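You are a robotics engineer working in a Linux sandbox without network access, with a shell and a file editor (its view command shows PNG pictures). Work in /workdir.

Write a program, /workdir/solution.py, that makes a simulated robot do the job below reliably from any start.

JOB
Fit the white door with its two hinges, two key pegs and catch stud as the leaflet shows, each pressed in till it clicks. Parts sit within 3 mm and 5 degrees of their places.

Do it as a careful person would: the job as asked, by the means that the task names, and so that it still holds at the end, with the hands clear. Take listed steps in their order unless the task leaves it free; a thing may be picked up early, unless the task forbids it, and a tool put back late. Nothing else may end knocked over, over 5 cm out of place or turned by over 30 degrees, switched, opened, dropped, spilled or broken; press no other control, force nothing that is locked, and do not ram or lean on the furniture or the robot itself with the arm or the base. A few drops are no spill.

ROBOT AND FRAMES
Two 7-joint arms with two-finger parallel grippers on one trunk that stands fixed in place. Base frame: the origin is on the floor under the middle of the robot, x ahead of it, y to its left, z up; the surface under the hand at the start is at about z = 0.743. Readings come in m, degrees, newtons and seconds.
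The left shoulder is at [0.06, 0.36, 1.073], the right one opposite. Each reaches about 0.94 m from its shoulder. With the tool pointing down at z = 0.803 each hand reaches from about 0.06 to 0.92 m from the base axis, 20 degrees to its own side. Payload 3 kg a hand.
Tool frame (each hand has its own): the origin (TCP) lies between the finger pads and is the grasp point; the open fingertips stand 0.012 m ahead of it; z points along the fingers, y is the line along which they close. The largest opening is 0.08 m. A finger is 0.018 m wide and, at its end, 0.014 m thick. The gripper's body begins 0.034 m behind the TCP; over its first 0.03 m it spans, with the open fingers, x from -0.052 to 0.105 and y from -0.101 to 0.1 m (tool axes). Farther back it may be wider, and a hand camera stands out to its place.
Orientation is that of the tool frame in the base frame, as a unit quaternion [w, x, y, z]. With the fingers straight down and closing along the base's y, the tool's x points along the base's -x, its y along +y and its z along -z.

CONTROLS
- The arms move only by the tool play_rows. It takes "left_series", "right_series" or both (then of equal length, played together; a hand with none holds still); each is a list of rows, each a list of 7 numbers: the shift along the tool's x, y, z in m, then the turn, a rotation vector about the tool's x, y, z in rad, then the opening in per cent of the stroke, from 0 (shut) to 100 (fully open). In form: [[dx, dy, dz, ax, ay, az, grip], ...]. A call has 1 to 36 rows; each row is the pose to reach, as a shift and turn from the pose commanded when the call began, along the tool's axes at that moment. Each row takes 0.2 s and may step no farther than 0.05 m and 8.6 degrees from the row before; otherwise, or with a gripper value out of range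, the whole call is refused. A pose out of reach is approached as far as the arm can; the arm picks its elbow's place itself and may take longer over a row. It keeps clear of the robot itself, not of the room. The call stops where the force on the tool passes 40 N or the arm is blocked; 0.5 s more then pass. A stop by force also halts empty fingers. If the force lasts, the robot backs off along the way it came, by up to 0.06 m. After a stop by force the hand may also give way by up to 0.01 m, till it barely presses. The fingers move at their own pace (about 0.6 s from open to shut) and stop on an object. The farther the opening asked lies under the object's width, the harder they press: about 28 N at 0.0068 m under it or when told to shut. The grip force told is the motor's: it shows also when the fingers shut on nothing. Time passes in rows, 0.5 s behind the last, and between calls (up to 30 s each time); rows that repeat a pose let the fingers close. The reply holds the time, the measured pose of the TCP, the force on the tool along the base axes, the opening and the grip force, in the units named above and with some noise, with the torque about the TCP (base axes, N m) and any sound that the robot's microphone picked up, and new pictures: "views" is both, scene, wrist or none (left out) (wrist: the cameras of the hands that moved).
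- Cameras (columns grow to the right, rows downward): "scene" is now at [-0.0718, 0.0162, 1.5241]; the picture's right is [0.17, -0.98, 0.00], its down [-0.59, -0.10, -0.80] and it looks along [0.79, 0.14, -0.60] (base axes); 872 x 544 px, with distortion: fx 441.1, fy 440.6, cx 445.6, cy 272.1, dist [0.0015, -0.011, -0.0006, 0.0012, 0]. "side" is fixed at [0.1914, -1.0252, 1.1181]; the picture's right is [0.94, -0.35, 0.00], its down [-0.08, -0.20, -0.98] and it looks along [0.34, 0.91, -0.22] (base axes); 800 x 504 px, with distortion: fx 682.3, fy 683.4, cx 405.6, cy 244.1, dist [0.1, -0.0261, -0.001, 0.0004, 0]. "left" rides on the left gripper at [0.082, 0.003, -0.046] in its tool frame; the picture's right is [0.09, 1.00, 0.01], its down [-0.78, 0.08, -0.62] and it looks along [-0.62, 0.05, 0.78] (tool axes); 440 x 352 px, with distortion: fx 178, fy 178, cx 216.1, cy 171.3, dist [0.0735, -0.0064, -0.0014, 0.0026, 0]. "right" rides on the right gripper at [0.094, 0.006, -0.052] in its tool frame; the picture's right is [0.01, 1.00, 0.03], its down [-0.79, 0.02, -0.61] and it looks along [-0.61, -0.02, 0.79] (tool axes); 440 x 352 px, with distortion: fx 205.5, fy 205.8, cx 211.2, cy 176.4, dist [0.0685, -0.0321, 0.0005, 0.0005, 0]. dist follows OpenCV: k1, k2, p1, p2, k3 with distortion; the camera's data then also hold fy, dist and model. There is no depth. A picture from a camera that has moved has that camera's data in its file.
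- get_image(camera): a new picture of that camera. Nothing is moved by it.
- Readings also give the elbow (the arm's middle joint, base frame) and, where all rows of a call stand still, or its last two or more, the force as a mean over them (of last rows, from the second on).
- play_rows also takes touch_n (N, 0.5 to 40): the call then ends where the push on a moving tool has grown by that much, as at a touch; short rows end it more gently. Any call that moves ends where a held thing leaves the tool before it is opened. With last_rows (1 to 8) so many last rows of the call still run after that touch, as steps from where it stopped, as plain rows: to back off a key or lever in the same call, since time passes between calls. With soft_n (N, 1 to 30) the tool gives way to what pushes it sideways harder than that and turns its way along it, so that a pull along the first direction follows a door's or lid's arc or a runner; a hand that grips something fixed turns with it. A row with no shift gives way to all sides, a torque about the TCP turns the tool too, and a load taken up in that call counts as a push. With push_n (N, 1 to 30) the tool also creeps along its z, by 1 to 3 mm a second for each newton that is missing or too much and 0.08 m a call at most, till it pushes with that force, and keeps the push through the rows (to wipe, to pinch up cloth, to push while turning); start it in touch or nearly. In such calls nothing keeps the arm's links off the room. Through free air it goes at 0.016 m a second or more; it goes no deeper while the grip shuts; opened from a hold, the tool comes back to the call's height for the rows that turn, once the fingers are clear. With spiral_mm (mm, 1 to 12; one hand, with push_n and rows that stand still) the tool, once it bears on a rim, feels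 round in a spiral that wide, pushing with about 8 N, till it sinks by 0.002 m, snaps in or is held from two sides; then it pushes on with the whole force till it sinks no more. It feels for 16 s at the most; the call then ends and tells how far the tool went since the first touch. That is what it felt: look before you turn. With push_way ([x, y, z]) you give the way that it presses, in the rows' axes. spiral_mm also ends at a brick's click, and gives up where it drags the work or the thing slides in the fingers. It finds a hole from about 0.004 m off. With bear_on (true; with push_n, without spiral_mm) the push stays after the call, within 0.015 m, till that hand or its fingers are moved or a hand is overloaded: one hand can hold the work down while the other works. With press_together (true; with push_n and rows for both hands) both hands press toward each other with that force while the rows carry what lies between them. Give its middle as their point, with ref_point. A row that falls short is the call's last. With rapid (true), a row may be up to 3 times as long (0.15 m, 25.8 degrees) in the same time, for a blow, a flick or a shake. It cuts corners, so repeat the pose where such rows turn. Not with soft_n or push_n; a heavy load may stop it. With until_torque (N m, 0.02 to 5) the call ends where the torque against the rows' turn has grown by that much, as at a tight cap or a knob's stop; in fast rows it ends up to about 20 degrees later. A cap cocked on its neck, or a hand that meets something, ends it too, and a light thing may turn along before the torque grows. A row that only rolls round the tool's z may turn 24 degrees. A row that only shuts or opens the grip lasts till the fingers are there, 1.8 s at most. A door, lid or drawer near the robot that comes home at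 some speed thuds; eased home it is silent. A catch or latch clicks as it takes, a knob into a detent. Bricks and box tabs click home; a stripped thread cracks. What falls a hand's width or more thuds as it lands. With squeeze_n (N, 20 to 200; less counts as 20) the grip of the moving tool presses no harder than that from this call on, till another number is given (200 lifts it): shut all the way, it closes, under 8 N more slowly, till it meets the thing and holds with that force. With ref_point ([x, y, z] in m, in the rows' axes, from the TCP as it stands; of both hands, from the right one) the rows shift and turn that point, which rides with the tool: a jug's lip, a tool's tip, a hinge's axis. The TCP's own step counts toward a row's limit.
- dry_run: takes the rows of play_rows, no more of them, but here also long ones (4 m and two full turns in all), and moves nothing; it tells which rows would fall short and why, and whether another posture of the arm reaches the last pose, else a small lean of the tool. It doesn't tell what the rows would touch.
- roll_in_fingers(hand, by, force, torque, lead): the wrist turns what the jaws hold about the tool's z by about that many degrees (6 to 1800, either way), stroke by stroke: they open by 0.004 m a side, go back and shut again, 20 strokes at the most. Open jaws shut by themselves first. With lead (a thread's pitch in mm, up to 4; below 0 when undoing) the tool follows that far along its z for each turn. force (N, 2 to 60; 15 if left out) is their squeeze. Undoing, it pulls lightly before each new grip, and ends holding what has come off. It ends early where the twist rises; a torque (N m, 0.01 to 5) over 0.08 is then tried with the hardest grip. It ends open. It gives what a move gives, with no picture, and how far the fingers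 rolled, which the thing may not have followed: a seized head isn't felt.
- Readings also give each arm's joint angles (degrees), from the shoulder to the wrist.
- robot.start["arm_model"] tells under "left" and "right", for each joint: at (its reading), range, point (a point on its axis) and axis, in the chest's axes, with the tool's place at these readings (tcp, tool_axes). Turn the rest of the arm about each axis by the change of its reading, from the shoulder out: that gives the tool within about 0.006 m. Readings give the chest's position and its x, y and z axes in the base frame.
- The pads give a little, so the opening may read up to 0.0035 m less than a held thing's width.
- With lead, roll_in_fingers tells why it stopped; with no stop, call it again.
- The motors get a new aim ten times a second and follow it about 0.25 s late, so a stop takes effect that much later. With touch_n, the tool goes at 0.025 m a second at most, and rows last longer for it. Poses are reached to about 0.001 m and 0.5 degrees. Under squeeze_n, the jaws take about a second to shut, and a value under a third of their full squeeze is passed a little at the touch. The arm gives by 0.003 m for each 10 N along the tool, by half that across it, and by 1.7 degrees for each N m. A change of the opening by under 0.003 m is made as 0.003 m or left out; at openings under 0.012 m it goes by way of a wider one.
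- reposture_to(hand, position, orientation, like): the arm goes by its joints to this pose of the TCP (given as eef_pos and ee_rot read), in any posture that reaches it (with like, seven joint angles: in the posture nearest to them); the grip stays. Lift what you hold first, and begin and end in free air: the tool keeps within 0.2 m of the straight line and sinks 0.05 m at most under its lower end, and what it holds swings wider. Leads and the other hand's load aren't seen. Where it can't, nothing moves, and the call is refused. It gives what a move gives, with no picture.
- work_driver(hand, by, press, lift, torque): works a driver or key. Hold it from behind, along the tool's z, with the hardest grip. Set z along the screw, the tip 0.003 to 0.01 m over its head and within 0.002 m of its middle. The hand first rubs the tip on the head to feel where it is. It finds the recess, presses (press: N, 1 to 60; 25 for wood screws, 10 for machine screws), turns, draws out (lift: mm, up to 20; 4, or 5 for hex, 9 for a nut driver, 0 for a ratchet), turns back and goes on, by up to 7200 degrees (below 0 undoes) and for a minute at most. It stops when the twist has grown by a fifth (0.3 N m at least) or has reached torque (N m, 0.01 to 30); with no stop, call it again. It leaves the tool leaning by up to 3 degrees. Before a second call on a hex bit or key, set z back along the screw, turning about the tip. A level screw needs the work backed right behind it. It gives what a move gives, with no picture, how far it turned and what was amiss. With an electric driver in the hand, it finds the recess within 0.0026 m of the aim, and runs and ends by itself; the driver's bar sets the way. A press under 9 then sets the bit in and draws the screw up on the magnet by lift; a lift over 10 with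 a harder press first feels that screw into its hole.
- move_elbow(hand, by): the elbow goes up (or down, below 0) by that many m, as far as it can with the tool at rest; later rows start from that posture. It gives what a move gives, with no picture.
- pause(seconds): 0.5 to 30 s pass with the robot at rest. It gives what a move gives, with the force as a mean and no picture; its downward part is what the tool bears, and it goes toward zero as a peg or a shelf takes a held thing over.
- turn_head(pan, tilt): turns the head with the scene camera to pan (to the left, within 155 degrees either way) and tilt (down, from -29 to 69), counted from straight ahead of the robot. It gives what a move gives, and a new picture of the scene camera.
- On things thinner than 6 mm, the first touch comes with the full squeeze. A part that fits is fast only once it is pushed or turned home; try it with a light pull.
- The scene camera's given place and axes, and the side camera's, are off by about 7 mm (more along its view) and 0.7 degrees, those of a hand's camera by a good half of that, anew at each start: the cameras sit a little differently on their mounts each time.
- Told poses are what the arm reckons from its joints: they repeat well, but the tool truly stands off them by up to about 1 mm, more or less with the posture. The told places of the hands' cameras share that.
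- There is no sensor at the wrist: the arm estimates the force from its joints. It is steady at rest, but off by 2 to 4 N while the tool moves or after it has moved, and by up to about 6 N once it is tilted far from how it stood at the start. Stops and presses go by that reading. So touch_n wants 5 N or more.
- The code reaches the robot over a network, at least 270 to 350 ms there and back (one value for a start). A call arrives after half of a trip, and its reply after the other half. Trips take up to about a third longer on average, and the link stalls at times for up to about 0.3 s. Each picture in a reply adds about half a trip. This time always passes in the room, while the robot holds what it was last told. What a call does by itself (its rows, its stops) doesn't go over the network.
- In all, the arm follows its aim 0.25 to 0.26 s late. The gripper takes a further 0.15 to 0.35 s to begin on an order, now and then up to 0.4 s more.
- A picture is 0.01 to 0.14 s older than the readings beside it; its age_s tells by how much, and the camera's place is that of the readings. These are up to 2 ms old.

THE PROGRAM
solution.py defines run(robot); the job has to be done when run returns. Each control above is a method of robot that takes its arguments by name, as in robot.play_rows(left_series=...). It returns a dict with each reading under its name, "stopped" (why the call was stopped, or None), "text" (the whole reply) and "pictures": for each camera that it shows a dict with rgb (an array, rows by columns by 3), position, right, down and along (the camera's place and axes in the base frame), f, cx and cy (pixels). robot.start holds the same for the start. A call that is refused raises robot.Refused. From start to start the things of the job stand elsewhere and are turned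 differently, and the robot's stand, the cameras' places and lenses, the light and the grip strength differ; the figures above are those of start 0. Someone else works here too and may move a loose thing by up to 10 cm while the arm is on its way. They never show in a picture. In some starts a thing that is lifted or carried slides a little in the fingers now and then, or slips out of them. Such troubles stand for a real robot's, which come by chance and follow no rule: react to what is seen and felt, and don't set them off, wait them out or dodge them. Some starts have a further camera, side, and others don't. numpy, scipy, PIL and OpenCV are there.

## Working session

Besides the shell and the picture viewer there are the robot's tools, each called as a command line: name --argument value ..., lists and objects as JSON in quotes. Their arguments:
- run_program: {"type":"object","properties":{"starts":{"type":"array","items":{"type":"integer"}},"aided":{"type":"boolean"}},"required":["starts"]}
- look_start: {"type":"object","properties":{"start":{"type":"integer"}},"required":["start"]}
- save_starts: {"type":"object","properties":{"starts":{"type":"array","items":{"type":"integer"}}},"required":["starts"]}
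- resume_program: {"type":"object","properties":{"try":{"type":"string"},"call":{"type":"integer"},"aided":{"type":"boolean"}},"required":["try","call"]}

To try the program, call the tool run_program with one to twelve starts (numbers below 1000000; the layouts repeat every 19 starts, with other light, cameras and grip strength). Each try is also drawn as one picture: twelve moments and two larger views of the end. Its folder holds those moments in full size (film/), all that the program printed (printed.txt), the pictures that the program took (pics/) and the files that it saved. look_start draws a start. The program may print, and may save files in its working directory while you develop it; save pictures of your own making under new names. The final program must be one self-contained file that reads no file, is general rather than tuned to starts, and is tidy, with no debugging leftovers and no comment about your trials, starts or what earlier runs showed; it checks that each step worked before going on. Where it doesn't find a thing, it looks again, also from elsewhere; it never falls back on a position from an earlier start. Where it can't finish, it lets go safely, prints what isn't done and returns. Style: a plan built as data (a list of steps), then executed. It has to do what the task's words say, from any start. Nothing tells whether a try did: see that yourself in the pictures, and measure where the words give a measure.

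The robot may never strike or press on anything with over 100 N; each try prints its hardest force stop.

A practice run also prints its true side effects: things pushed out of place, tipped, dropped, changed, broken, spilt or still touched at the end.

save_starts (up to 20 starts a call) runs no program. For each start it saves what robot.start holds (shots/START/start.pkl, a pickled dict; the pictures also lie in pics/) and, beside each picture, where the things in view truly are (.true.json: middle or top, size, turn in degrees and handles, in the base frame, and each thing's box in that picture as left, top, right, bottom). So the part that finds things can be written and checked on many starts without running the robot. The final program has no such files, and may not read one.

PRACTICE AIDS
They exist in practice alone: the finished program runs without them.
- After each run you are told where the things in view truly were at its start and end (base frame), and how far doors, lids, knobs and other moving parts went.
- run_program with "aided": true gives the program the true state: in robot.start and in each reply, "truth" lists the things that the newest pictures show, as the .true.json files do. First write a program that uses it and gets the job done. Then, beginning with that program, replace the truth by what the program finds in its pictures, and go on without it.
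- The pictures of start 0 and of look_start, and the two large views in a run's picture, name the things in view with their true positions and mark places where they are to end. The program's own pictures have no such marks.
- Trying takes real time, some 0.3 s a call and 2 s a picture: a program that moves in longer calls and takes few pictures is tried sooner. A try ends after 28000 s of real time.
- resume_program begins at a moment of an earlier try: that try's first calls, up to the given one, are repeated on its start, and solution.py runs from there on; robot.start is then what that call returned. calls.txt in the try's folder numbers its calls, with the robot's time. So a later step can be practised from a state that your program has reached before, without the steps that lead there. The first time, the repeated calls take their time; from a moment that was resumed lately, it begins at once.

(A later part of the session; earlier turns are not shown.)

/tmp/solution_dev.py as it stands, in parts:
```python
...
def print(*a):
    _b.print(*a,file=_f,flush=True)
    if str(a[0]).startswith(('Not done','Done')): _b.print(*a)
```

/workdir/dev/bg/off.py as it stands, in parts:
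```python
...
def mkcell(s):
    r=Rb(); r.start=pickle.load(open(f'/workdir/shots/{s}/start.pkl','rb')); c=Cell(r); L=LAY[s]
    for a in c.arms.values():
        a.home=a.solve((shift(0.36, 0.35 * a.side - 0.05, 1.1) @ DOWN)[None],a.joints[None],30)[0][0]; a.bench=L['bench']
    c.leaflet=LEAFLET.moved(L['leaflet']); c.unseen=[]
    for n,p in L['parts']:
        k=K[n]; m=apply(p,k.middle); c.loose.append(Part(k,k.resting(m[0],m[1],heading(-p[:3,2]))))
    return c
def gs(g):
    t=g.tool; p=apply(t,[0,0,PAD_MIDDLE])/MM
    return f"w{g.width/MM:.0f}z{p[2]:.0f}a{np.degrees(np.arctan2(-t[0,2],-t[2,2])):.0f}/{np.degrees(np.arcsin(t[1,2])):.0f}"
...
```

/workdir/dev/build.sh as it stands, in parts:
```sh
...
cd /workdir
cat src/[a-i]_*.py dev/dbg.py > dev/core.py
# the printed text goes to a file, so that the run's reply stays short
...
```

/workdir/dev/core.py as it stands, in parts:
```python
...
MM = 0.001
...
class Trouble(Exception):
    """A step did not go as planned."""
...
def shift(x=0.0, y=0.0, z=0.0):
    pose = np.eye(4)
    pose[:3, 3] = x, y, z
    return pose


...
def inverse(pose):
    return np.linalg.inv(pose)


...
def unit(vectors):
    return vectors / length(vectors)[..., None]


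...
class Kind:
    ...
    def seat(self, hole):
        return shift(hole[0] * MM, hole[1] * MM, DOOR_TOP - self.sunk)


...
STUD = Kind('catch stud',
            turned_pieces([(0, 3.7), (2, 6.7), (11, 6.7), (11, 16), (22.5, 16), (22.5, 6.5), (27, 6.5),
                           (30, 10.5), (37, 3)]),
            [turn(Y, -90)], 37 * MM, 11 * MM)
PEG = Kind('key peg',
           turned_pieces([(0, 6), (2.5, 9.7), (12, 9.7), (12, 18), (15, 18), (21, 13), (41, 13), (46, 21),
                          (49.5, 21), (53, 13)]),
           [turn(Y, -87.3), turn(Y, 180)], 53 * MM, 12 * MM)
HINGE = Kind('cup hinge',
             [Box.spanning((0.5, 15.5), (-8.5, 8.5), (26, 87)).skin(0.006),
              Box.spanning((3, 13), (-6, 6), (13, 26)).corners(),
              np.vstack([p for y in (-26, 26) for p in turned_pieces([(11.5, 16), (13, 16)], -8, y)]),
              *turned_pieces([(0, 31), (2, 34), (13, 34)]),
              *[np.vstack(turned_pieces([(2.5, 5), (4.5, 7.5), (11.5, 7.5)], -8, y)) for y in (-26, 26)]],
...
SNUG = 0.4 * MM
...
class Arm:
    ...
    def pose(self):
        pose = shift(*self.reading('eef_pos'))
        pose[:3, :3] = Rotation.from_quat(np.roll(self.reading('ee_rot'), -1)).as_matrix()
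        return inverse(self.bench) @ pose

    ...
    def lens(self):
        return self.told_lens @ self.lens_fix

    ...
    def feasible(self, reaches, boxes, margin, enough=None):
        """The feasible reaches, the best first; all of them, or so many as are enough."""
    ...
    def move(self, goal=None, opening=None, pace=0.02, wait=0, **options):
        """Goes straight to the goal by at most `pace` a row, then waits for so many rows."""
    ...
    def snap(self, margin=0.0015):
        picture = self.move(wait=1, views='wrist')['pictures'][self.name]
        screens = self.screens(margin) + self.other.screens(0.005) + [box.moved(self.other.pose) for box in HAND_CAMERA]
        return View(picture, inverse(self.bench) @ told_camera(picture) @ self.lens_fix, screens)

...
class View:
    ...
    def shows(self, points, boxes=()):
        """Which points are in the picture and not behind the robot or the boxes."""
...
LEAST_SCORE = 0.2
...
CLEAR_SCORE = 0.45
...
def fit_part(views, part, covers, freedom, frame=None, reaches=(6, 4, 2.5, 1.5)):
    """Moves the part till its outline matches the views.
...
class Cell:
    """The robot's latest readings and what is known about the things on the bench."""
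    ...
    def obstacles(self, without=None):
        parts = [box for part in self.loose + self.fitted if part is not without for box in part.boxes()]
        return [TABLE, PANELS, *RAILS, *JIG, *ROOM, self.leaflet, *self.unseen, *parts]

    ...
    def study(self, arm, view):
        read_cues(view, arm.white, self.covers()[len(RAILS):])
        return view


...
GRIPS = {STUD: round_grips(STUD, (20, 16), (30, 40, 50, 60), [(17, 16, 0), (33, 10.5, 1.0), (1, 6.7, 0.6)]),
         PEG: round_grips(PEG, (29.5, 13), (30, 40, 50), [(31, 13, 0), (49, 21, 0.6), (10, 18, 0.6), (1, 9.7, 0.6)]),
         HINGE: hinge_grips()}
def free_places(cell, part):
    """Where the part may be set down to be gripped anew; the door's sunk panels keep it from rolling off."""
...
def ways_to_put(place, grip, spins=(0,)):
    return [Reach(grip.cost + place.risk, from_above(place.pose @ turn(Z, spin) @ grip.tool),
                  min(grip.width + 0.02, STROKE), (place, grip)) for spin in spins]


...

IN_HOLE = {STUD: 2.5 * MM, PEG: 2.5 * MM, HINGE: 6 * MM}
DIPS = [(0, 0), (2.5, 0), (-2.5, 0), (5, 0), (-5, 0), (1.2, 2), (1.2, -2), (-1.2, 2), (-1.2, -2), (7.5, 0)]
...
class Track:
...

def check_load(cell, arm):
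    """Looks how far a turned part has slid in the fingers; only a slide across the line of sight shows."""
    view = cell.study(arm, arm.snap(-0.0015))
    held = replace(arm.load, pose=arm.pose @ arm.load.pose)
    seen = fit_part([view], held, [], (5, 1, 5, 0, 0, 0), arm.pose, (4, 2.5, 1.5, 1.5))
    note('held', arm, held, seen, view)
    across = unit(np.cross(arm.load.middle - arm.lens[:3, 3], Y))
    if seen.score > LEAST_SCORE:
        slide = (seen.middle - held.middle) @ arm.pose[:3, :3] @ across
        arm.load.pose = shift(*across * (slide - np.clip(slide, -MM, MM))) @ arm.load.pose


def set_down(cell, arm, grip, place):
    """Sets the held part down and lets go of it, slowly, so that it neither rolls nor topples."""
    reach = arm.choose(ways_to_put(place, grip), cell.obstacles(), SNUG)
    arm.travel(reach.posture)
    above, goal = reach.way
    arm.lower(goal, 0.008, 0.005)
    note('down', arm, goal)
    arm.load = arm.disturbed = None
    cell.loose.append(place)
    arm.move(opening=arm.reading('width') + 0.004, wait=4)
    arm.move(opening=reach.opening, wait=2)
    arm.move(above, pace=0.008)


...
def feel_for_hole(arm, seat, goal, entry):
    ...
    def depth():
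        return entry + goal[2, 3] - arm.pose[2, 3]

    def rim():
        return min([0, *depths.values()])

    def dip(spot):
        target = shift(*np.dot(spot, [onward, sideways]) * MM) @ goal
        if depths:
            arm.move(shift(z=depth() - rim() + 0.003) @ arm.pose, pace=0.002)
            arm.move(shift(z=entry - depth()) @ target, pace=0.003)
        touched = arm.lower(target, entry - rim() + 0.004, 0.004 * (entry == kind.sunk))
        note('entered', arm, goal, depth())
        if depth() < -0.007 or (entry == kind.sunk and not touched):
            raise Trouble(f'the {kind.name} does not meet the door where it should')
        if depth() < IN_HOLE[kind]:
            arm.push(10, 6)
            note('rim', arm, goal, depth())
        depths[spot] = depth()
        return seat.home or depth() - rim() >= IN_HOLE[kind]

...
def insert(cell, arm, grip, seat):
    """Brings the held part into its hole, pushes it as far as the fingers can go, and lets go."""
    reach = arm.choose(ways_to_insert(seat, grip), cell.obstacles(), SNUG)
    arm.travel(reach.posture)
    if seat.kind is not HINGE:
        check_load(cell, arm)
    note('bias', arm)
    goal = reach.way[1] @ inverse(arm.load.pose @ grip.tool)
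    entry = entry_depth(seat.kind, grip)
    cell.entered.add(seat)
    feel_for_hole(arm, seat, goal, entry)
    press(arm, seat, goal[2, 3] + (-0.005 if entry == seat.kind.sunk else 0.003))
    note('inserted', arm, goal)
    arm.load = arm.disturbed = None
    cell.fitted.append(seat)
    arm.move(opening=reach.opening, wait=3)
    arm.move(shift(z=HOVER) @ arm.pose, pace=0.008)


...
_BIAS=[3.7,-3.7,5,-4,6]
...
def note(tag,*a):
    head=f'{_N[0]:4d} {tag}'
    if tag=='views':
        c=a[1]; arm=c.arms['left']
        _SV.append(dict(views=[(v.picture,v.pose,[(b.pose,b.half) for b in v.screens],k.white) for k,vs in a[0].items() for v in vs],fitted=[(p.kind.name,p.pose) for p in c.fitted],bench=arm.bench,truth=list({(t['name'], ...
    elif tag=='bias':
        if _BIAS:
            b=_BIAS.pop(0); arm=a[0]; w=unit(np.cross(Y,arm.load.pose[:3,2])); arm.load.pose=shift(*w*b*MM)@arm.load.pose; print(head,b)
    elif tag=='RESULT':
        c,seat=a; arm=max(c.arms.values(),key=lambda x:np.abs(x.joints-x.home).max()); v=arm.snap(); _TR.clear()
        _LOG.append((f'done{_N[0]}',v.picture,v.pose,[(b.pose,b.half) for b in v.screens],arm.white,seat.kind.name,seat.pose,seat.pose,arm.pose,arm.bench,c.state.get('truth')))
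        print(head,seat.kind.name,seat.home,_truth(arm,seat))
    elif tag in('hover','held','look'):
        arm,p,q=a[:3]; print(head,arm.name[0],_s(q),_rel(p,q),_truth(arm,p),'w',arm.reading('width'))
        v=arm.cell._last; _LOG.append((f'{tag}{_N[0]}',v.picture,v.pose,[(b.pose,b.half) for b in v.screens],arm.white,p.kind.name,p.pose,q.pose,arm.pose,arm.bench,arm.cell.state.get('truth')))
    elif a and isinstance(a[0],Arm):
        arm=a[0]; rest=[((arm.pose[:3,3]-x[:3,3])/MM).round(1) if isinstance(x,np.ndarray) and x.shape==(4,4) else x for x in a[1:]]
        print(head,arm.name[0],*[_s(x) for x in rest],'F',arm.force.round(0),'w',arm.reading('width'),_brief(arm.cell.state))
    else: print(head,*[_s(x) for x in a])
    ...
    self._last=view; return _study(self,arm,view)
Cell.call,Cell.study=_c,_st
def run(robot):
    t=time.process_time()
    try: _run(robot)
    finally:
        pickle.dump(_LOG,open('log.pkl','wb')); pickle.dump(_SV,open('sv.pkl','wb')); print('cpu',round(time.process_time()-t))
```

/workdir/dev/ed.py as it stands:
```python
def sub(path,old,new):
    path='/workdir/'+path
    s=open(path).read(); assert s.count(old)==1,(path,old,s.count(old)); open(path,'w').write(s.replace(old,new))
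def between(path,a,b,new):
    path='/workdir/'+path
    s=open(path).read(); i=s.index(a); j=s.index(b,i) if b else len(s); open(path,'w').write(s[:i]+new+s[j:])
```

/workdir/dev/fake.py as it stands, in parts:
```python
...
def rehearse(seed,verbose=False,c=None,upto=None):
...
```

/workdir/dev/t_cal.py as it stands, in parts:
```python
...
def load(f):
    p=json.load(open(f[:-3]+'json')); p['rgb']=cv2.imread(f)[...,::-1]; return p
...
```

```bash
cd /workdir; cat src/g_grips.py; cat dev/fake.py
```

```text
# ---------------------------------------------------------------- grips, and how to get from one to the next

@dataclass(eq=False)
class Grip:
    """The tool's pose in a part's frame, and the part's width between the pads."""
    tool: np.ndarray
    width: float
    cost: float = 0.0
    inserts: bool = False
    usual: bool = False
    squares: bool = False
    rest: int = LYING


@dataclass(eq=False)
class Carry:
    """One leg of a part's way into the door."""
    arm: Arm
    grip: Grip
    place: Part


def pads_at(x, z, slant, flip, roll=0.0):
    """The tool with its pads' middle at (x, z) mm; it comes from a part's free end at a slant of 0, from +x at 90."""
    return shift(x * MM, 0, z * MM) @ turn(Z, roll) @ turn(Y, slant) @ DOWN @ turn(Z, flip) @ shift(z=-PAD_MIDDLE)


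def off_floor(kind, tool, height=FLOOR_GAP, rest=LYING):
    """The tool, drawn back between its pads till the fingertips clear what the part lies on."""
    tips = np.vstack([box.corners() for box in finger_boxes(0.024)[::3]])
    upward = kind.rests[rest][2, :3]
    across = upward * (1, 1, 0)
    back = across - tool[:3, 1] * (tool[:3, 1] @ across)
    rise = max(0, height - apply(kind.rests[rest] @ tool, tips)[:, 2].min())
    return shift(*back * rise / (back @ upward)) @ tool


def girth(points):
    """How far apart the pads are when the fingers just touch these points, given in the tool's frame."""
    _, y, z = points[(np.abs(points[:, 0]) < 0.0095) & (points[:, 2] < FINGERTIP + 0.5 * MM)].T
    return 2 * np.max(np.abs(y) - np.select([z < -0.017, z < -0.007], [0.002, 0.004]), initial=0)


def grips_across(kind, x, z, width, slants, rolls, cost, usual, rest=LYING):
    """Grips across a lying part at (x, z) mm, as far as the pads get a good hold there and on nothing thicker."""
    grips, outward = [], np.sign(z * MM - kind.tall / 2)
    for flip, slant, roll, high in itertools.product((0, 180), slants, rolls, (0,) if kind is HINGE else (0, 3.5)):
        for aside in (0, 2, 4):
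            tool = pads_at(x, z + outward * aside, slant, flip, roll + heading(kind.rests[rest][2]))
            tool = off_floor(kind, tool, FLOOR_GAP + high * MM, rest)
            tipped = angle_between((kind.rests[rest] @ tool)[:3, 2], -Z)
            if (apply(inverse(tool), [x * MM, 0, z * MM])[2] < FINGERTIP - 0.002 and (tipped > 25 or not high)
                    and 0.9 * width * bool(aside) <= girth(apply(inverse(tool), kind.points)) / MM < width + 1):
                grips.append(Grip(tool, width * MM, cost + tipped / 200 + abs(roll) / 15 + high / 5 + aside / 20,
                                  usual=slant in usual and not roll and not high,
                                  squares=kind is not STUD and not cost, rest=rest))
                break
    return grips


def round_grips(kind, firm, slants, others):
    """Grips on a turned part: across it at the given (station, width, cost), or from end to end."""
    grips = [Grip(off_floor(kind, pads_at(0, firm[0], slant, flip)), firm[1] * MM, max(0, slant - 40) / 100, True)
             for flip in (0, 180) for slant in slants]
    for z, width, cost in others:
        grips += grips_across(kind, 0, z, width, (45, 53, 62, 75, 90, 105, 118, 127, 135), (-18, -10, 0, 10, 18),
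                              cost, () if cost else (75, 90, 105))
    for flip, swing, aside in itertools.product((0, 180), range(-45, 46, 15), (-4, 0, 4)):
        tool = shift(0, aside * MM) @ pads_at(0, kind.tall / MM / 2, 90, flip + 90, swing)
        grips.append(Grip(off_floor(kind, tool), kind.tall, 1.0 + abs(swing) / 200 + abs(aside) / 15))
    return grips


def hinge_grips():
    """Grips on the arm or a dowel of a lying hinge, and from above on the arm of one that stands."""
    grips = [grip for z, usual in ((42, ()), (57, (72, 102)), (72, (57, 72, 87)))
             for rest, width in ((LYING, 17), (2, 17), (3, 15), (4, 15), (5, 22), (6, 22))
             for grip in grips_across(HINGE, 8, z, width, range(57, 148, 15), (0,), 0, usual, rest)]
    for flip, side, swing in itertools.product((90, 270), (-1, 1), (0, 15, 28)):
        tool = shift(-8 * MM, 27 * MM * side, 7 * MM) @ turn(Y, 12) @ pads_at(0, 0, 90, flip, swing * side)
        grips.append(Grip(off_floor(HINGE, tool), 13 * MM, 1.8 + swing / 200))
    for flip, slant, (roll, width) in itertools.product((0, 180), (-40, -28, -15, 0, 15, 28, 40), ((0, 17), (90, 15))):
        grips.append(Grip(pads_at(8, 64, slant, flip, roll), width * MM, abs(slant) / 100 + roll / 450, True))
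    return grips


GRIPS = {STUD: round_grips(STUD, (20, 16), (30, 40, 50, 60), [(17, 16, 0), (33, 10.5, 1.0), (1, 6.7, 0.6)]),
         PEG: round_grips(PEG, (29.5, 13), (30, 40, 50), [(31, 13, 0), (49, 21, 0.6), (10, 18, 0.6), (1, 9.7, 0.6)]),
         HINGE: hinge_grips()}


def free_places(cell, part):
    """Where the part may be set down to be gripped anew; the door's sunk panels keep it from rolling off."""
    kind = part.kind
    lying = LYING if part.rest == STANDING else part.rest
    spots = [(0, y, yaw, lying, 0) for y in (-0.089, 0.089) for yaw in range(0, 360, 45)]
    if kind is HINGE:
        spots += [(x, y, yaw, STANDING, 0) for x in (-0.035, 0.02) for y in (-0.095, 0.095)
                  for yaw in range(0, 360, 30)]
        spots += [(x, 0.32, yaw, lying, 0) for x in (-0.08, 0.02) for yaw in range(0, 360, 45)]
    else:
        spots += [(-0.035, y, yaw, lying, 0) for y in (-0.089, 0.089) for yaw in (-45, -20, 0, 20, 45)]
        spots += [(-0.1, y, yaw, lying, 2 if kind is STUD else 0.5) for y in (-0.12, -0.06, 0.06, 0.12)
                  for yaw in (-20, 0, 20)]
    others = [box for other in cell.loose + cell.fitted if other is not part for box in other.boxes()]
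    places = [Part(kind, kind.resting(x, y, yaw, rest), rest, risk=risk) for x, y, yaw, rest, risk in spots]
    return [place for place in places if clearance(place.skin()[None], others)[0] > 0.02]


def ways_to_take(part, grip):
    """Reaches for the grip, also cramped ones and ones askew, after which the closing fingers turn the part."""
    tool, points, reaches = part.pose @ grip.tool, apply(part.pose, part.kind.points), []
    tipped = angle_between(part.pose[2, :3], part.kind.rests[part.rest][2, :3]) > 3
    if tool[2, 2] > 0.1 or (tipped and grip.inserts and part.kind is not HINGE):
        return []
    skews = 7 if grip.squares else 1 if part.kind is STUD and grip.inserts else 3
    for skew in (0, -12, 12, -25, 25, -38, 38)[:skews]:
        pose = shift(*tool[:3, 3]) @ turn(Z, skew) @ shift(*-tool[:3, 3]) @ tool
        local = apply(inverse(pose), points)
        width = grip.width + 0.03 * abs(np.tan(np.radians(skew)))
        if HAND_BODY[0].distance(local).min() > 0.003 and girth(local) < width + 0.006:
            reaches += [Reach(2 * grip.cost + cost + abs(skew) / 9, from_above(pose),
                              max(width, girth(local)) + 2 * play, (part, grip), grip.width)
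                        for play, cost in ((0.007, 0), (0.0035, 0.8), (0.002, 2.2))]
    return reaches


def ways_to_catch(part, grip):
    """Reaches for the grip, if possible with the fingers wider apart."""
    reaches = ways_to_take(part, grip)
    return reaches + [replace(reach, cost=reach.cost - 1, opening=reach.opening + 0.016) for reach in reaches[:1]]


def ways_to_put(place, grip, spins=(0,)):
    return [Reach(grip.cost + place.risk, from_above(place.pose @ turn(Z, spin) @ grip.tool),
                  min(grip.width + 0.02, STROKE), (place, grip)) for spin in spins]


def entry_depth(kind, grip):
    """How far the part can go into its hole before the fingers come down on the door."""
    tips = np.vstack([box.corners() for box in finger_boxes(grip.width)])
    return min(kind.sunk, apply(grip.tool, tips)[:, 2].min() - FLOOR_GAP)


def ways_to_insert(seat, grip):
    reaches = ways_to_put(seat, grip, (0,) if seat.kind is HINGE else range(0, 360, 15))
    short = shift(z=seat.kind.sunk - entry_depth(seat.kind, grip))
    return [replace(reach, way=[reach.way[0], short @ reach.way[1]]) for reach in reaches]


def walls_around(cell, part):
    """What may stop a part that slides along where it lies."""
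    floor = apply(part.pose, part.kind.points)[:, 2].min()
    return [box for box in cell.obstacles(part) if box.corners()[:, 2].max() > floor + 0.003]


def ways_to_shove(cell, part):
    """Reaches that push a part along with shut fingers, to where it has more room or lies nearer."""
    points = np.vstack([apply(part.pose, part.kind.points), part.boxes()[0].skin(0.005)])
    floor, top, walls = points[:, 2].min(), points[:, 2].max(), walls_around(cell, part)
    tools, costs = [], []
    for yaw, tilt, high in itertools.product(range(0, 360, 15), (0, 20, 36, 45), (0, 0.3, 0.55)):
        tool = attitude(yaw, tilt)
        tip = apply(tool, FINGER_SKINS[0])[:, 2].min()
        tools.append(shift(z=floor + FLOOR_GAP + high * (top - floor) - tip) @ tool)
        costs.append(tilt / 100 + 3 * high)

    def stretch(point):
        return max(0.72, min(length((point - arm.shoulder)[:2]) for arm in cell.arms.values()))

    def pushes(way):
        for far in (0.02, 0.045, 0.075):
            room = clearance(points + np.linspace(0, far, 9)[:, None, None] * way, walls, cap=0.02)
            end = part.middle + far * way
            cost = 100 * (stretch(end) - stretch(part.middle) + room[0] - room[-1]) + 5 * far
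            if room.min() > min(room[0], 0) - MM and end[0] > TABLE_FRONT + 0.07 and cost < 0.4:
                yield cost, [shift(*share * (far + 0.005) * way) for share in (0.3, 0.65, 1)], shift(*far * way)

    reaches = []
    for bearing in range(0, 360, 15):
        way, across = turn(Z, bearing)[:3, :2].T
        behind = part.middle + way * (((points - part.middle) @ way).min() - 0.016)
        useful = list(pushes(way))
        for aside in (0, -0.009, 0.009) if useful else ():
            starts = shift(*(behind + aside * across)[:2]) @ np.array(tools)
            for k in np.flatnonzero(np.minimum(*Arm.hand_room(starts, 0, part.boxes() + walls)) > MM):
                reaches += [Reach(cost + costs[k] + 100 * abs(aside),
                                  from_above(starts[k]) + [step @ starts[k] for step in steps], 0, moved)
                            for cost, steps, moved in useful]
    return reaches


def cheapest_chain(links, start, goal):
    """The cheapest chain of nodes from the start to the goal, over links (node, node, cost) that go both ways."""
    best = {start: (0.0, [start])}
    for _ in range(8):
        for a, b, cost in links:
            for here, there in ((a, b), (b, a)):
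                if here in best and best[here][0] + cost < best.get(there, (np.inf,))[0]:
                    best[there] = best[here][0] + cost, best[here][1] + [there]
    return best.get(goal, (np.inf, []))


def plan_carries(cell, part, seat):
    """The cost and the legs of the best way of a part into its seat."""
    boxes, places, links = cell.obstacles(part), free_places(cell, part), []
    suited = [grip for grip in GRIPS[part.kind] if grip.inserts or grip.rest in {place.rest for place in places}]
    inserting = [grip for grip in suited if grip.inserts]
    usual = [grip for grip in suited if grip.usual]
    ways = [reach for grip in suited for reach in ways_to_take(part, grip)]
    for arm in cell.arms.values():
        takes = arm.feasible(ways, boxes, SNUG, 24)
        takes += arm.feasible([reach for grip in inserting for reach in ways_to_take(part, grip)[:2]], boxes, SNUG)
        grips = dict.fromkeys([reach.note[1] for reach in takes] + inserting + usual)
        puts = [reach for place in places for grip in grips for reach in ways_to_put(place, grip)]
        puts += [reach for grip in inserting for reach in ways_to_insert(seat, grip)]
        for reach in takes + arm.feasible(puts, boxes, SNUG):
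            place, grip = reach.note
            links.append((place, (arm, grip), 1 + reach.cost + 1.5 * cell.mishaps.count((arm, grip))))
    cost, chain = cheapest_chain(links, part, seat)
    return cost, [Carry(*hold, place) for hold, place in zip(chain[1::2], chain[2::2])]
"""kinematic rehearsal with perception stubbed: python fake.py first last step"""
import core
from off import *
from core import _s
class Refused(Exception): pass
def rehearse(seed,verbose=False,c=None,upto=None):
    given=c; rng=np.random.default_rng(seed); c=c or mkcell(seed%19); c.robot.Refused=Refused; c.state=dict(c.state); c.state['stopped']=None
    if seed>=19 and not given:
        parts=[]
        for k in (HINGE,HINGE,PEG,PEG,STUD):
            while 1:
                x=rng.uniform(-0.165,0.19); y=rng.uniform(0.24,0.39) if k is HINGE else rng.uniform(-0.41,-0.12)
                p=Part(k,shift(x,y)@turn(Z,rng.uniform(0,360))@k.rests[0]); sk=p.skin()
                if sk[:,0].min()>-0.19 and min(length((p.middle-a.shoulder)[:2]) for a in c.arms.values())<0.89 and clearance(sk[None],[DOOR,*JIG,c.leaflet]+[b for q in parts for b in q.boxes()])[0]>0.008: break
            parts.append(p)
        c.loose=parts
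    def setj(a,j):
        P=a.bench@a.chain(j)[0][0]; n=a.name
        c.state.update({n+'_joint angles':np.array(j),n+'_eef_pos':P[:3,3],n+'_ee_rot':np.roll(Rotation.from_matrix(P[:3,:3]).as_quat(),1)})
    for a in c.arms.values(): setj(a,a.home)
    log=[]; high=[0]
    def call(control,**k):
        c.state['clock']+=2
        if control=='reposture_to':
            a=c.arms[k['hand']]; setj(a,k['like'])
            if a.load: high[0]=max(high[0],a.pose[2,3])
        elif control=='play_rows':
            a=c.arms['left' if 'left_series' in k else 'right']; r=np.array(k[a.name+'_series'][-1])
            goal=a.pose@nudge([*r[:3]/MM,*np.degrees(r[3:6])]); j,room=a.solve(goal[None],a.joints[None],12)
            if gap(a.chain(j)[0][0],goal)[0]>0.003: log.append(f'SHORT{gap(a.chain(j)[0][0],goal)[0]/MM:.0f}')
            setj(a,j[0]); c.state[a.name+'_width']=max(r[6]/100*STROKE,getattr(a,'w',0)) 
            if r[6]>0: a.w=0
            if k.get('push_n',0)>12: c.seat_at_work.home=True
        return c.state
    c.call=call; c.study=lambda a,v:v
    Arm.snap=lambda s,m=0:None
    def shut(a,w): a.w=w-0.001; return a.move(opening=0)
    def lower(a,goal,early,beyond): a.move(goal); return beyond>0
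    Arm.shut,Arm.lower=shut,lower
    core.locate=lambda cell,views,part,span,guess=None:replace(part,score=0.8)
    core.fit_part=lambda views,part,*a,**k:replace(part,score=0.8)
    core.hole_centre=lambda v,h:h[:2]
    def survey(cell): cell.unseen=[]
    core.survey=survey
    def note(tag,*a):
        if tag=='plan': log.append('['+' '.join(x.arm.name[0]+':'+gs(x.grip) for x in a[0])+']')
    core.note=note; core.print=lambda *a:log.append('TROUBLE '+str(a[0]))
    start=' '.join(_s(p) for p in c.loose)
    ok=all(attempt(c,t,f,a) for t,f,*a in PLAN[5:upto])
    bad=not ok or any(l.startswith(('TR','SH','[]')) for l in log)
    print(seed,'ok' if ok else 'FAIL',f'high {high[0]:.2f}',*((start,*log,'LEFT',_s(c.loose)) if bad or verbose else ()),flush=True)
    return c
if __name__=='__main__':
    core.ATTEMPTS=3
    for s in range(*map(int,sys.argv[1:4])): rehearse(s)
```

```bash
cd /workdir; python - <<'X'
import glob,re,collections
d=collections.defaultdict(list)
for f in sorted(glob.glob('runs/0[23][0-9]_*/notes.txt')):
    for l in open(f):
        m=re.match(r'\s*\d+ (entered|rim) . \[[^]]*\] (\S+) F .* w (\S+)',l)
        if m:
            w=float(m[3]); k='peg' if w<0.0135 else 'stud' if w<0.0152 else 'hinge'
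            d[k,m[1]].append(round(float(m[2])*1000,1))
for k,v in sorted(d.items()): print(k,sorted(x for x in v if x>0.9), sum(x<=0.9 for x in v))
X
sed -n 1,75p src/b_kit.py
```

```text
('hinge', 'entered') [1.0, 1.0, 1.0, 1.1, 1.1, 1.2, 1.3, 1.4, 1.5, 1.6, 1.8, 1.9, 2.2, 2.2, 2.5, 2.5, 3.6, 8.5, 8.5, 8.6, 8.8, 8.9, 8.9, 9.0, 9.0, 9.1, 9.1, 9.1, 9.1, 9.1, 9.2, 9.2, 9.2, 9.2, 9.2, 9.2, 9.2, 9.3, 9.3, 9.3, 9.3, 9.3, 9.3, 9.3, 9.4, 9.5, 9.5, 9.5, 9.5, 9.5, 9.6, 9.6, 9.6, 9.6, 9.6, 9.7, 9.7, 9.7, 9.8, 9.8, 9.8, 9.9, 9.9, 10.0, 10.0, 10.1, 10.1, 10.2, 10.2, 10.4] 57
('hinge', 'rim') [1.0, 1.0, 1.0, 1.0, 1.1, 1.2, 1.3, 1.4, 7.9, 8.4, 9.2, 9.3, 9.3, 9.4, 9.5, 9.5, 9.8, 9.9, 10.0, 10.0, 10.3] 52
('peg', 'entered') [1.0, 1.3, 2.0, 2.0, 2.1, 2.1, 2.1, 2.2, 2.3, 2.5, 2.6, 2.8, 3.5, 4.0, 4.0, 4.1, 4.1, 4.2, 4.2, 4.3, 4.4, 4.4, 4.5, 4.6, 4.6, 4.6, 4.7, 4.9, 5.0, 5.1, 5.2, 5.4, 5.4, 5.7, 5.7, 5.7, 5.8, 5.8, 6.0, 6.0, 6.1, 6.1, 6.1, 6.2, 6.2, 6.2, 6.2, 6.2, 6.2, 6.4, 6.5, 6.5, 6.7, 6.7, 6.7, 6.9, 7.1, 7.4] 59
('peg', 'rim') [1.0, 1.0, 1.1, 2.6, 3.1, 4.8, 4.9, 5.2, 5.3, 5.8, 6.4, 7.0, 7.4, 7.5, 7.5] 54
('stud', 'entered') [1.3, 2.7, 5.5, 5.7, 5.8, 5.8, 5.9, 5.9, 6.1, 6.1, 6.1, 6.3, 6.3, 6.3, 6.3, 6.3, 6.4, 6.4, 6.4, 6.4, 6.4, 6.5, 6.5, 6.6, 6.6, 6.6, 6.8, 6.8, 6.9, 7.0, 7.0, 7.5] 42
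('stud', 'rim') [1.3, 4.6, 7.3, 7.5] 39

# ---------------------------------------------------------------- the door, its bench and the fittings

DOOR_TOP = 18 * MM
PANEL_TOP = 12 * MM
STUD_HOLE = (-102, 0, 7)
PEG_HOLES = [(35, 0, 10), (-35, 0, 10)]
CUP_HOLES = [(102.5, -130, 35), (102.5, 130, 35)]
DOWEL_HOLES = [(x - 8, y + side, 8) for x, y, _ in CUP_HOLES for side in (-26, 26)]
HOLES = np.array([STUD_HOLE, *PEG_HOLES, *CUP_HOLES, *DOWEL_HOLES]) * MM

TABLE_HEIGHT = 0.743
TABLE_FRONT = -0.2
TABLE = Box.spanning((-205, 600), (-1500, 520), (-60, 0))
WORK_AREA = Box.spanning((-205, 300), (-500, 500), (0, 40))
DOOR = Box.spanning((-125, 125), (-200, 200), (0, 18))
PANELS = Box.spanning((-125, 125), (-200, 200), (0, PANEL_TOP / MM))
RAILS = ([Box.spanning(xs, (-200, 200), (0, 18)) for xs in ((-125, -75), (75, 125))]
         + [Box.spanning((-125, 125), ys, (0, 18)) for ys in ((-200, -150), (-28, 28), (150, 200))])
JIG = ([Box.spanning((86 * a, 141 * a), (161 * b, 216 * b), (0, 11.5)) for a in (-1, 1) for b in (-1, 1)]
       + [Box.spanning((-75, 75), (-312, -268), (0, 18))])
ROOM = [Box.spanning((-1500, 900), (490, 900), (-700, 1500)),
        Box.spanning((420, 900), (-1500, 900), (-700, 1500)),
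        Box.spanning((-150, 600), (-1500, -640), (0, 200)),
        Box.spanning((120, 600), (-1500, -560), (0, 320))]

LEAFLET_LEAN = 27
LEAFLET = Box.spanning((0, 150), (-210, 210), (0, 297)).moved(turn(Y, LEAFLET_LEAN))


def turned_pieces(profile, x=0.0, y=0.0):
    """The convex pieces of a round body with the given (height, diameter) profile in mm."""
    angles = np.linspace(0, 2 * np.pi, 20, endpoint=False)
    rings = [np.stack([x + d / 2 * np.cos(angles), y + d / 2 * np.sin(angles), z + 0 * angles], 1) * MM
             for z, d in profile]
    return [np.vstack(pair) for pair in zip(rings, rings[1:]) if pair[0][0, 2] != pair[1][0, 2]]


def wire(corners):
    """Points along a line with these corners in mm, each followed by the line's direction there."""
    sides = np.diff(np.array(corners, float), axis=0)
    run = np.r_[0, np.cumsum(length(sides))]
    marks = np.arange(run[-1] % 3 / 2 + 1.5, run[-1] - 1, 3)
    side = np.searchsorted(run, marks) - 1
    along = unit(sides[side])
    return np.hstack([(np.array(corners)[side] + along * (marks - run[side])[:, None]) * MM, along])


def circle(radius):
    return [(radius * np.cos(angle), radius * np.sin(angle)) for angle in np.linspace(0, 2 * np.pi, 49)]


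@dataclass(eq=False)
class Kind:
    """A kind of fitting. Its rests are the poses in which it can stay: the usual one, standing, then rare ones."""
    name: str
    pieces: list
    rests: list
    tall: float
    sunk: float

    def __post_init__(self):
        self.points = np.vstack(self.pieces)
        self.middle = np.array([0, 0, self.tall / 2])
        self.boxes = [Box(shift(*(p.min(0) + p.max(0)) / 2), np.ptp(p, axis=0) / 2) for p in self.pieces]
        centred = [rest @ shift(*-self.middle) for rest in self.rests]
        self.rests = [shift(z=-apply(rest, self.points)[:, 2].min()) @ rest for rest in centred]

    def resting(self, x, y, yaw, rest=0):
        """The pose in which it comes to lie there, level or across a step."""
        poses = turn(Z, yaw) @ PITCHES @ self.rests[rest]
        poses[:, :3, 3] = (x, y, 0) - poses[:, :3, :3] @ self.middle
        points = apply(poses, self.points)
        heights = (floor_under(points[0]) - points[..., 2]).max(1)
        return shift(z=heights.min()) @ poses[heights.argmin()]
```

```bash
cd /workdir/dev; cat > /tmp/e1.py <<'X'
from ed import *
sub('src/h_skills.py', """            arm.move(shift(z=depth() - rim() + 0.003) @ arm.pose, pace=0.002)
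""", """            arm.move(shift(z=depth() - rim() + 0.009) @ arm.pose, pace=0.003)
""")
sub('src/h_skills.py', "IN_HOLE = {STUD: 2.5 * MM,", "IN_HOLE = {STUD: 4 * MM,")
between('src/h_skills.py', "def check_load(", "def set_down(", '''def slide_of_load(cell, arm):
    """How far a turned part has slid in the fingers, in the tool's frame; only a slide across the line of sight shows."""
    if arm.load.kind is HINGE:
        return np.zeros(3)
    view = cell.study(arm, arm.snap(-0.0015))
    held = replace(arm.load, pose=arm.pose @ arm.load.pose)
    seen = fit_part([view], held, [], (5, 1, 5, 0, 0, 0), arm.pose, (4, 2.5, 1.5, 1.5))
    note('held', arm, held, seen, view)
    if seen.score < (CLEAR_SCORE if seen.kind is STUD else LEAST_SCORE):
        return np.zeros(3)
    across = unit(np.cross(arm.load.middle - arm.lens[:3, 3], Y))
    slide = (seen.middle - held.middle) @ arm.pose[:3, :3] @ across
    return across * (slide - np.clip(slide, -MM, MM))


''')
sub('src/h_skills.py', """    if seat.kind is not HINGE:
        check_load(cell, arm)
    note('bias', arm)
    goal = reach.way[1] @ inverse(arm.load.pose @ grip.tool)
""", """    goal = reach.way[1] @ shift(*-slide_of_load(cell, arm))
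""")
sub('src/h_skills.py', "How far a turned part has slid in the fingers, in the tool's frame; only a slide across the line of sight shows.", "How far a turned part has slid in the fingers (tool's axes); only a slide across the line of sight shows.")
between('dev/dbg.py', "    elif tag=='bias':", "    elif tag=='RESULT':", "")
sub('dev/dbg.py', "Cell.call,Cell.study=_c,_st\n", """Cell.call,Cell.study=_c,_st
_slide=slide_of_load
def slide_of_load(cell,arm):
    s=_slide(cell,arm)
    if _BIAS:
        b=_BIAS.pop(0); s=s+unit(np.cross(Y,arm.load.pose[:3,2]))*b*MM; print('     bias',b)
    return s
""")
X
PYTHONPATH=.:$PYTHONPATH python /tmp/e1.py && cd .. && dev/build.sh && grep -n "0.009) @" solution.py
cat > /workdir/dev/t_aside.py <<'X'
"""every insertion fails once: can the part be laid aside, and is the job still done?"""
import core,sys
from fake import *
orig=core.feel_for_hole
failed=set()
def feel(arm,seat,goal,entry):
    if seat not in failed:
        failed.add(seat); arm.move(shift(z=entry)@goal); raise Trouble('test')
    orig(arm,seat,goal,entry)
core.feel_for_hole=feel
core.ATTEMPTS=3
for s in range(*map(int,sys.argv[1:4])): rehearse(s)
X
cd /workdir/dev; (timeout 570 python t_aside.py 0 19 2 > o1.txt 2>&1 & timeout 570 python t_aside.py 1 19 2 > o2.txt 2>&1; wait); cat o1.txt o2.txt | sed 's/TROUBLE fit the [a-z ]*: test//g' | cut -c1-420
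```

```text
1834:            arm.move(shift(z=depth() - rim() + 0.009) @ arm.pose, pace=0.003)
0 ok high 0.18 stud0(-87,-398,-146) peg0(-106,-296,85) peg0(-117,-252,13) inge0(72,292,-149) inge0(-105,389,-136) [r:w16z20a50/0] TROUBLE      bias  [l:w16z20a60/0] TROUBLE      bias [r:w13z31a90/0 l:w13z30a30/0] TROUBLE      bias  [l:w13z30a50/0] TROUBLE      bias [l:w13z30a40/0] TROUBLE      bias  [r:w13z30a40/0] [l:w17z72a87/0 l:w17z64a-40/0]  [l:w17z64a-28/0] [l:w17z42a117/0 l:w17z72a72/0 l:w17z64a-0/0]  [l:w17z6
2 ok high 0.18 stud0(40,-406,44) peg0(57,-241,-18) peg0(106,-239,137) inge0(-29,309,-55) inge0(171,306,79) [r:w16z20a60/0]  [r:w16z20a50/0] [r:w13z31a75/0 r:w13z30a30/0]  [r:w13z30a50/0] [r:w13z31a118/0 l:w13z30a30/0]  [l:w13z30a40/0] [l:w17z72a87/0 l:w17z64a-28/0]  [l:w17z64a-28/0] [l:w17z42a102/0 l:w17z72a72/0 l:w17z64a-0/0]  [l:w17z64a-15/0] LEFT 
4 ok high 0.19 stud0(-36,-243,133) peg0(-141,-312,68) peg0(158,-130,-28) inge0(35,305,128) inge0(-97,348,36) [r:w16z17a90/0 r:w16z20a60/0]  [l:w16z20a60/0] [r:w13z31a90/0 l:w13z30a30/0]  [l:w13z30a50/0] [l:w13z31a53/0 r:w13z30a30/0]  [r:w13z30a40/0] [l:w17z72a87/0 l:w17z64a-28/0]  [l:w17z64a-15/0] [l:w17z57a102/0 l:w17z72a72/0 l:w17z64a-0/0]  [l:w17z64a-0/0] LEFT 
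6 ok high 0.18 stud0(-35,-245,-104) peg0(109,-274,101) peg0(-34,-361,-125) inge0(121,323,46) inge0(-100,251,0) [r:w16z17a90/0 r:w16z20a60/0]  [l:w16z20a60/0] [r:w13z31a90/0 r:w13z30a30/0]  [r:w13z30a50/0] [r:w13z31a90/0 l:w13z30a30/0]  [l:w13z30a40/0] [l:w17z72a87/0 r:w17z64a-15/0]  [r:w17z64a-15/0] [l:w17z72a57/0 l:w17z64a-28/0]  [l:w17z64a-28/0] LEFT 
8 ok high 0.18 stud0(-111,-327,-105) peg0(-17,-349,-83) peg0(27,-249,159) inge0(-98,311,43) inge0(36,295,-140) [r:w16z20a50/0]  [r:w16z20a60/0] [r:w13z31a90/0 l:w13z30a50/0]  [r:w13z30a30/0] [r:w10z1a90/0 l:w13z30a30/0]  [l:w13z30a40/0] [l:w17z72a87/0 r:w17z64a-15/0]  [r:w17z64a-15/0] [l:w17z42a102/0 l:w17z72a72/0 l:w17z64a-28/0]  [l:w17z64a-28/0] LEFT 
10 FAIL high 0.10 stud0(-141,-258,1) peg0(152,-245,-29) peg0(-93,-311,105) inge0(-75,332,34) inge0(142,291,-99) [l:w16z20a40/0]  TROUBLE fit the catch stud: the left hand cannot get there TROUBLE fit the catch stud: the left hand cannot get there LEFT peg0(152,-245,-29) peg0(-93,-311,105) inge0(-75,332,34) inge0(142,291,-99)
12 ok high 0.18 stud0(-95,-313,12) peg0(-53,-340,147) peg0(80,-230,-74) inge0(-122,278,-135) inge0(-2,387,105) [l:w16z20a40/0]  [l:w16z20a30/0] [r:w13z31a90/0 r:w13z30a30/0]  [r:w13z30a50/0] [r:w13z31a105/10 r:w13z30a50/0]  [l:w13z30a30/0] [l:w17z72a87/0 l:w17z64a-15/0]  [l:w17z64a-15/0] [l:w17z72a87/0 l:w17z64a-0/0]  [l:w17z64a-15/0] LEFT 
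14 ok high 0.16 stud0(57,-407,-49) peg0(119,-250,15) peg0(42,-247,-46) inge0(-41,346,-1) inge0(28,378,-64) [r:w16z20a40/0]  [r:w16z20a30/0] [r:w13z31a62/0 l:w13z30a50/0]  [l:w13z30a30/0] [r:w21z49a75/0 l:w13z30a30/0]  [l:w13z30a40/0] [l:w17z72a87/0 r:w17z64a-40/0]  [r:w17z64a-40/0] [l:w17z42a117/0 l:w17z72a72/0 l:w17z64a-28/0]  [l:w17z64a-28/0] LEFT 
16 ok high 0.19 stud0(117,-351,108) peg0(-153,-258,120) peg0(-43,-240,-45) inge0(-35,299,117) inge0(122,334,-118) [r:w37z18a90/-30 r:w16z20a60/0]  [l:w16z20a60/0] [r:w13z31a90/0 l:w13z30a30/0]  [l:w13z30a50/0] [r:w13z31a90/0 r:w13z30a30/0]  [r:w13z30a40/0] [l:w17z42a102/0 l:w17z72a72/0 l:w17z64a-28/0]  [l:w17z64a-28/0] [l:w17z42a102/0 l:w17z72a72/0 l:w17z64a-0/0]  [l:w17z64a-15/0] LEFT 
18 ok high 0.16 stud0(74,-366,5) peg0(123,-315,-29) peg0(-137,-338,-44) inge0(55,278,-95) inge0(-60,280,-159) [r:w16z20a60/0]  [l:w16z20a60/0] [r:w13z31a90/0 l:w13z30a30/0]  [l:w13z30a50/0] [r:w13z31a62/0 r:w13z30a30/0]  [r:w13z30a40/0] [l:w17z72a87/0 l:w17z64a-15/0]  [l:w17z64a-15/0] [l:w17z72a87/0 l:w17z64a-0/0]  [l:w17z64a-0/0] LEFT 
1 ok high 0.16 stud0(-6,-345,112) peg0(58,-327,-3) peg0(-117,-348,91) inge0(24,309,169) inge0(-145,324,58) [r:w16z20a60/0] TROUBLE      bias  [l:w16z20a60/0] TROUBLE      bias [r:w13z31a90/0 r:w13z30a50/0] TROUBLE      bias  [r:w13z30a30/0] TROUBLE      bias [r:w10z1a75/0 l:w13z30a30/0] TROUBLE      bias  [l:w13z30a40/0] [r:w17z72a87/0 r:w17z64a-0/0]  [r:w17z64a-0/0] [l:w17z72a102/0 l:w17z72a72/0 l:w17z64a-28/0]  [l:
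3 ok high 0.18 stud0(126,-290,43) peg0(-7,-338,-18) peg0(-103,-320,59) inge0(127,255,-18) inge0(-2,321,62) [r:w16z20a60/0]  [l:w16z20a60/0] [r:w13z31a75/0 r:w13z30a50/0]  [r:w13z30a30/0] [r:w10z1a90/0 l:w13z30a30/0]  [l:w13z30a40/0] [l:w17z72a87/0 r:w17z64a-15/0]  [r:w17z64a-15/0] [l:w17z72a87/0 l:w17z64a-15/0]  [l:w17z64a-15/0] LEFT 
5 ok high 0.16 stud0(-167,-285,143) peg0(58,-227,7) peg0(35,-355,61) inge0(-19,288,-114) inge0(190,279,141) [r:w16z20a40/0]  [r:w16z20a30/0] [r:w13z31a90/0 r:w13z30a30/0]  [r:w13z30a50/0] [r:w13z31a90/0 l:w13z30a30/0]  [l:w13z30a40/0] [l:w17z72a87/0 r:w17z64a-28/0]  [r:w17z64a-15/0] [l:w17z42a132/0 l:w17z72a87/0 l:w17z64a-15/0]  [l:w17z64a-15/0] LEFT 
7 ok high 0.16 stud0(-141,-290,-159) peg0(151,-238,5) peg0(-60,-236,-100) inge0(36,298,39) inge0(-98,358,-117) [r:w16z20a60/0]  [l:w16z20a60/0] [r:w13z31a90/0 l:w13z30a50/0]  [r:w13z30a30/0] [r:w13z31a53/0 r:w13z30a50/0]  [r:w13z31a75/0 r:w13z30a30/0] [l:w17z72a87/0 r:w17z64a-15/0]  [r:w17z64a-15/0] [l:w17z42a102/0 l:w17z72a72/0 l:w17z64a-28/0]  [l:w17z64a-28/0] LEFT 
9 ok high 0.18 stud0(20,-248,160) peg0(113,-328,162) peg0(104,-286,-82) inge0(-21,271,148) inge0(102,262,88) [r:w7z-1a75/0 l:w16z20a60/0]  [r:w16z20a60/0] [r:w13z31a90/0 r:w13z30a50/0]  [r:w13z30a30/0] [r:w13z31a105/0 l:w13z30a30/0]  [l:w13z30a40/0] [l:w17z42a102/0 r:w17z72a72/0 r:w17z64a-0/0]  [r:w17z64a-0/0] [l:w13z6a102/-28 l:w17z72a87/0 r:w17z64a-40/0]  [r:w17z64a-28/0] LEFT 
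11 ok high 0.18 stud0(-22,-350,174) peg0(-86,-324,117) peg0(43,-333,171) inge0(-86,319,75) inge0(143,355,-111) [r:w16z20a60/0]  [l:w16z20a60/0] [r:w21z49a90/0 l:w13z30a30/0]  [l:w13z30a50/0] [r:w53z26a90/-15 r:w13z30a30/0]  [l:w13z30a40/0] [l:w17z72a87/0 r:w17z64a-15/0]  [r:w17z64a-15/0] [l:w13z6a102/15 l:w17z72a87/0 l:w17z64a-15/0]  [l:w17z64a-15/0] LEFT 
13 ok high 0.16 stud0(89,-268,-108) peg0(145,-293,54) peg0(54,-355,80) inge0(-78,280,53) inge0(46,366,-55) [r:w10z33a105/0 l:w16z20a60/0]  [r:w16z20a60/0] [r:w13z31a75/0 l:w13z30a50/0]  [r:w13z30a30/0] [r:w13z30a40/0]  [r:w13z30a30/0] [l:w17z72a87/0 r:w17z64a-15/0]  [r:w17z64a-15/0] [l:w17z42a102/0 l:w17z72a72/0 l:w17z64a-15/0]  [l:w17z64a-15/0] LEFT 
15 ok high 0.16 stud0(154,-337,-98) peg0(-38,-253,-154) peg0(161,-130,-10) inge0(-85,282,-104) inge0(78,365,-97) [r:w16z20a50/0]  [r:w16z20a60/0] [r:w13z31a75/0 l:w13z30a50/0]  [r:w13z30a30/0] [] [r:w13z31a90/0 l:w13z30a30/0]  [l:w13z30a40/0] [l:w17z72a87/0 r:w17z64a-0/0]  [r:w17z64a-0/0] [l:w17z42a132/0 l:w17z72a87/0 l:w17z64a-28/0]  [l:w17z64a-28/0] LEFT 
```

```bash
cd /workdir/dev; cat > /tmp/t.py <<'X'
from off import *
for s in range(19):
    c=mkcell(s); out=[]
    for kind in (STUD,PEG):
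        p=[q for q in c.loose if q.kind is kind][0]; c.loose.remove(p)
        for g in GRIPS[kind]:
            if not g.inserts: continue
            flip=g.tool[1,1]>0
            rs=[r for pl in free_places(c,p) for r in ways_to_put(pl,g)]
            n=[len(a.feasible(rs,c.obstacles(),SNUG,1)) for a in c.arms.values()]
            if not all(n): out.append(f'{gs(g)}{"f" if flip else ""}{n}')
    print(s,*out,flush=True)
X
PYTHONPATH=.:$PYTHONPATH timeout 500 python /tmp/t.py
```

```text
0 w16z20a30/0f[0, 0] w16z20a40/0f[0, 0] w13z30a30/0f[0, 0] w13z30a40/0f[0, 0]
1 w16z20a30/0f[0, 0] w16z20a40/0f[0, 0] w13z30a30/0f[0, 0] w13z30a40/0f[0, 0]
2 w16z20a30/0f[0, 0] w16z20a40/0f[0, 0] w13z30a30/0f[0, 0] w13z30a40/0f[0, 0]
3 w16z20a30/0f[0, 0] w16z20a40/0f[0, 0] w13z30a30/0f[0, 0] w13z30a40/0f[0, 0]
4 w16z20a30/0f[0, 0] w16z20a40/0f[0, 0] w13z30a30/0f[0, 0] w13z30a40/0f[0, 0]
5 w16z20a30/0f[0, 0] w16z20a40/0f[0, 0] w13z30a30/0f[0, 0] w13z30a40/0f[0, 0]
6 w16z20a30/0f[0, 0] w16z20a40/0f[0, 0] w13z30a30/0f[0, 0] w13z30a40/0f[0, 0]
7 w16z20a30/0f[0, 0] w16z20a40/0f[0, 0] w13z30a30/0f[0, 0] w13z30a40/0f[0, 0]
8 w16z20a30/0f[0, 0] w16z20a40/0f[0, 0] w13z30a30/0f[0, 0] w13z30a40/0f[0, 0]
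9 w16z20a30/0f[0, 0] w16z20a40/0f[0, 0] w13z30a30/0f[0, 0] w13z30a40/0f[0, 0]
10 w16z20a30/0f[0, 0] w16z20a40/0f[0, 0] w13z30a30/0f[0, 0] w13z30a40/0f[0, 0]
11 w16z20a30/0f[0, 0] w16z20a40/0f[0, 0] w13z30a30/0f[0, 0] w13z30a40/0f[0, 0]
12 w16z20a30/0f[0, 0] w16z20a40/0f[0, 0] w13z30a30/0f[0, 0] w13z30a40/0f[0, 0]
13 w16z20a30/0f[0, 0] w16z20a40/0f[0, 0] w13z30a30/0f[0, 0] w13z30a40/0f[0, 0]
14 w16z20a30/0f[0, 0] w16z20a40/0f[0, 0] w13z30a30/0f[0, 0] w13z30a40/0f[0, 0]
15 w16z20a30/0f[0, 0] w16z20a40/0f[0, 0] w13z30a30/0f[0, 0] w13z30a40/0f[0, 0]
16 w16z20a30/0f[0, 0] w16z20a40/0f[0, 0] w13z30a30/0f[0, 0] w13z30a40/0f[0, 0]
17 w16z20a30/0f[0, 0] w16z20a40/0f[0, 0] w13z30a30/0f[0, 0] w13z30a40/0f[0, 0]
18 w16z20a30/0f[0, 0] w16z20a40/0f[0, 0] w13z30a30/0f[0, 0] w13z30a40/0f[0, 0]
```

```bash
cd /workdir/dev; cat > /tmp/e1.py <<'X'
from ed import *
sub('src/g_grips.py', "             for flip in (0, 180) for slant in slants]\n", "             for flip in (0, 180) for slant in slants if flip or slant >= 50]\n")
X
PYTHONPATH=.:$PYTHONPATH python /tmp/e1.py && cd .. && dev/build.sh; cd dev; (timeout 570 python t_aside.py 10 13 2 > o1.txt 2>&1 & timeout 570 python fake.py 0 19 1 > o2.txt 2>&1; wait); cat o1.txt o2.txt | sed 's/TROUBLE fit the [a-z ]*: test//g; s/TROUBLE *bias//g' | cut -c1-320
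```

```text
10 ok high 0.19 stud0(-141,-258,1) peg0(152,-245,-29) peg0(-93,-311,105) inge0(-75,332,34) inge0(142,291,-99) [l:w16z20a50/0]   [r:w16z20a50/0]  [r:w21z49a90/0 l:w13z30a30/0]   [l:w13z30a50/0]  [r:w13z31a45/0 r:w13z30a30/0]   [r:w13z30a40/0] [l:w17z72a87/0 l:w17z64a-28/0]  [l:w17z64a-28/0] [l:w17z42a102/0 l:w17z72a72/0
12 ok high 0.18 stud0(-95,-313,12) peg0(-53,-340,147) peg0(80,-230,-74) inge0(-122,278,-135) inge0(-2,387,105) [l:w16z20a40/0]  [l:w16z20a30/0] [r:w13z31a90/0 r:w13z30a30/0]  [r:w13z30a50/0] [r:w13z31a105/10 r:w13z30a50/0]  [l:w13z30a30/0] [l:w17z72a87/0 l:w17z64a-15/0]  [l:w17z64a-15/0] [l:w17z72a87/0 l:w17z64a-0/0]  
0 ok high 0.18 stud0(-87,-398,-146) peg0(-106,-296,85) peg0(-117,-252,13) inge0(72,292,-149) inge0(-105,389,-136) [r:w16z20a50/0]  [r:w13z31a90/0 l:w13z30a30/0]  [l:w13z30a50/0]  [l:w17z72a87/0 l:w17z64a-40/0]  [l:w17z42a117/0 l:w17z72a72/0 l:w17z64a-0/0]  LEFT 
1 ok high 0.15
2 ok high 0.18
3 ok high 0.15
4 ok high 0.19
5 ok high 0.15
6 ok high 0.18
7 ok high 0.15
8 ok high 0.18
9 ok high 0.18
10 ok high 0.19
11 ok high 0.18
12 ok high 0.18
13 ok high 0.15
14 ok high 0.15
15 ok high 0.15 stud0(154,-337,-98) peg0(-38,-253,-154) peg0(161,-130,-10) inge0(-85,282,-104) inge0(78,365,-97) [r:w16z20a50/0] [r:w13z31a75/0 l:w13z30a50/0] [] [r:w13z31a90/0 l:w13z30a30/0] [l:w17z72a87/0 r:w17z64a-0/0] [l:w17z42a132/0 l:w17z72a87/0 l:w17z64a-28/0] LEFT 
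16 ok high 0.19
```

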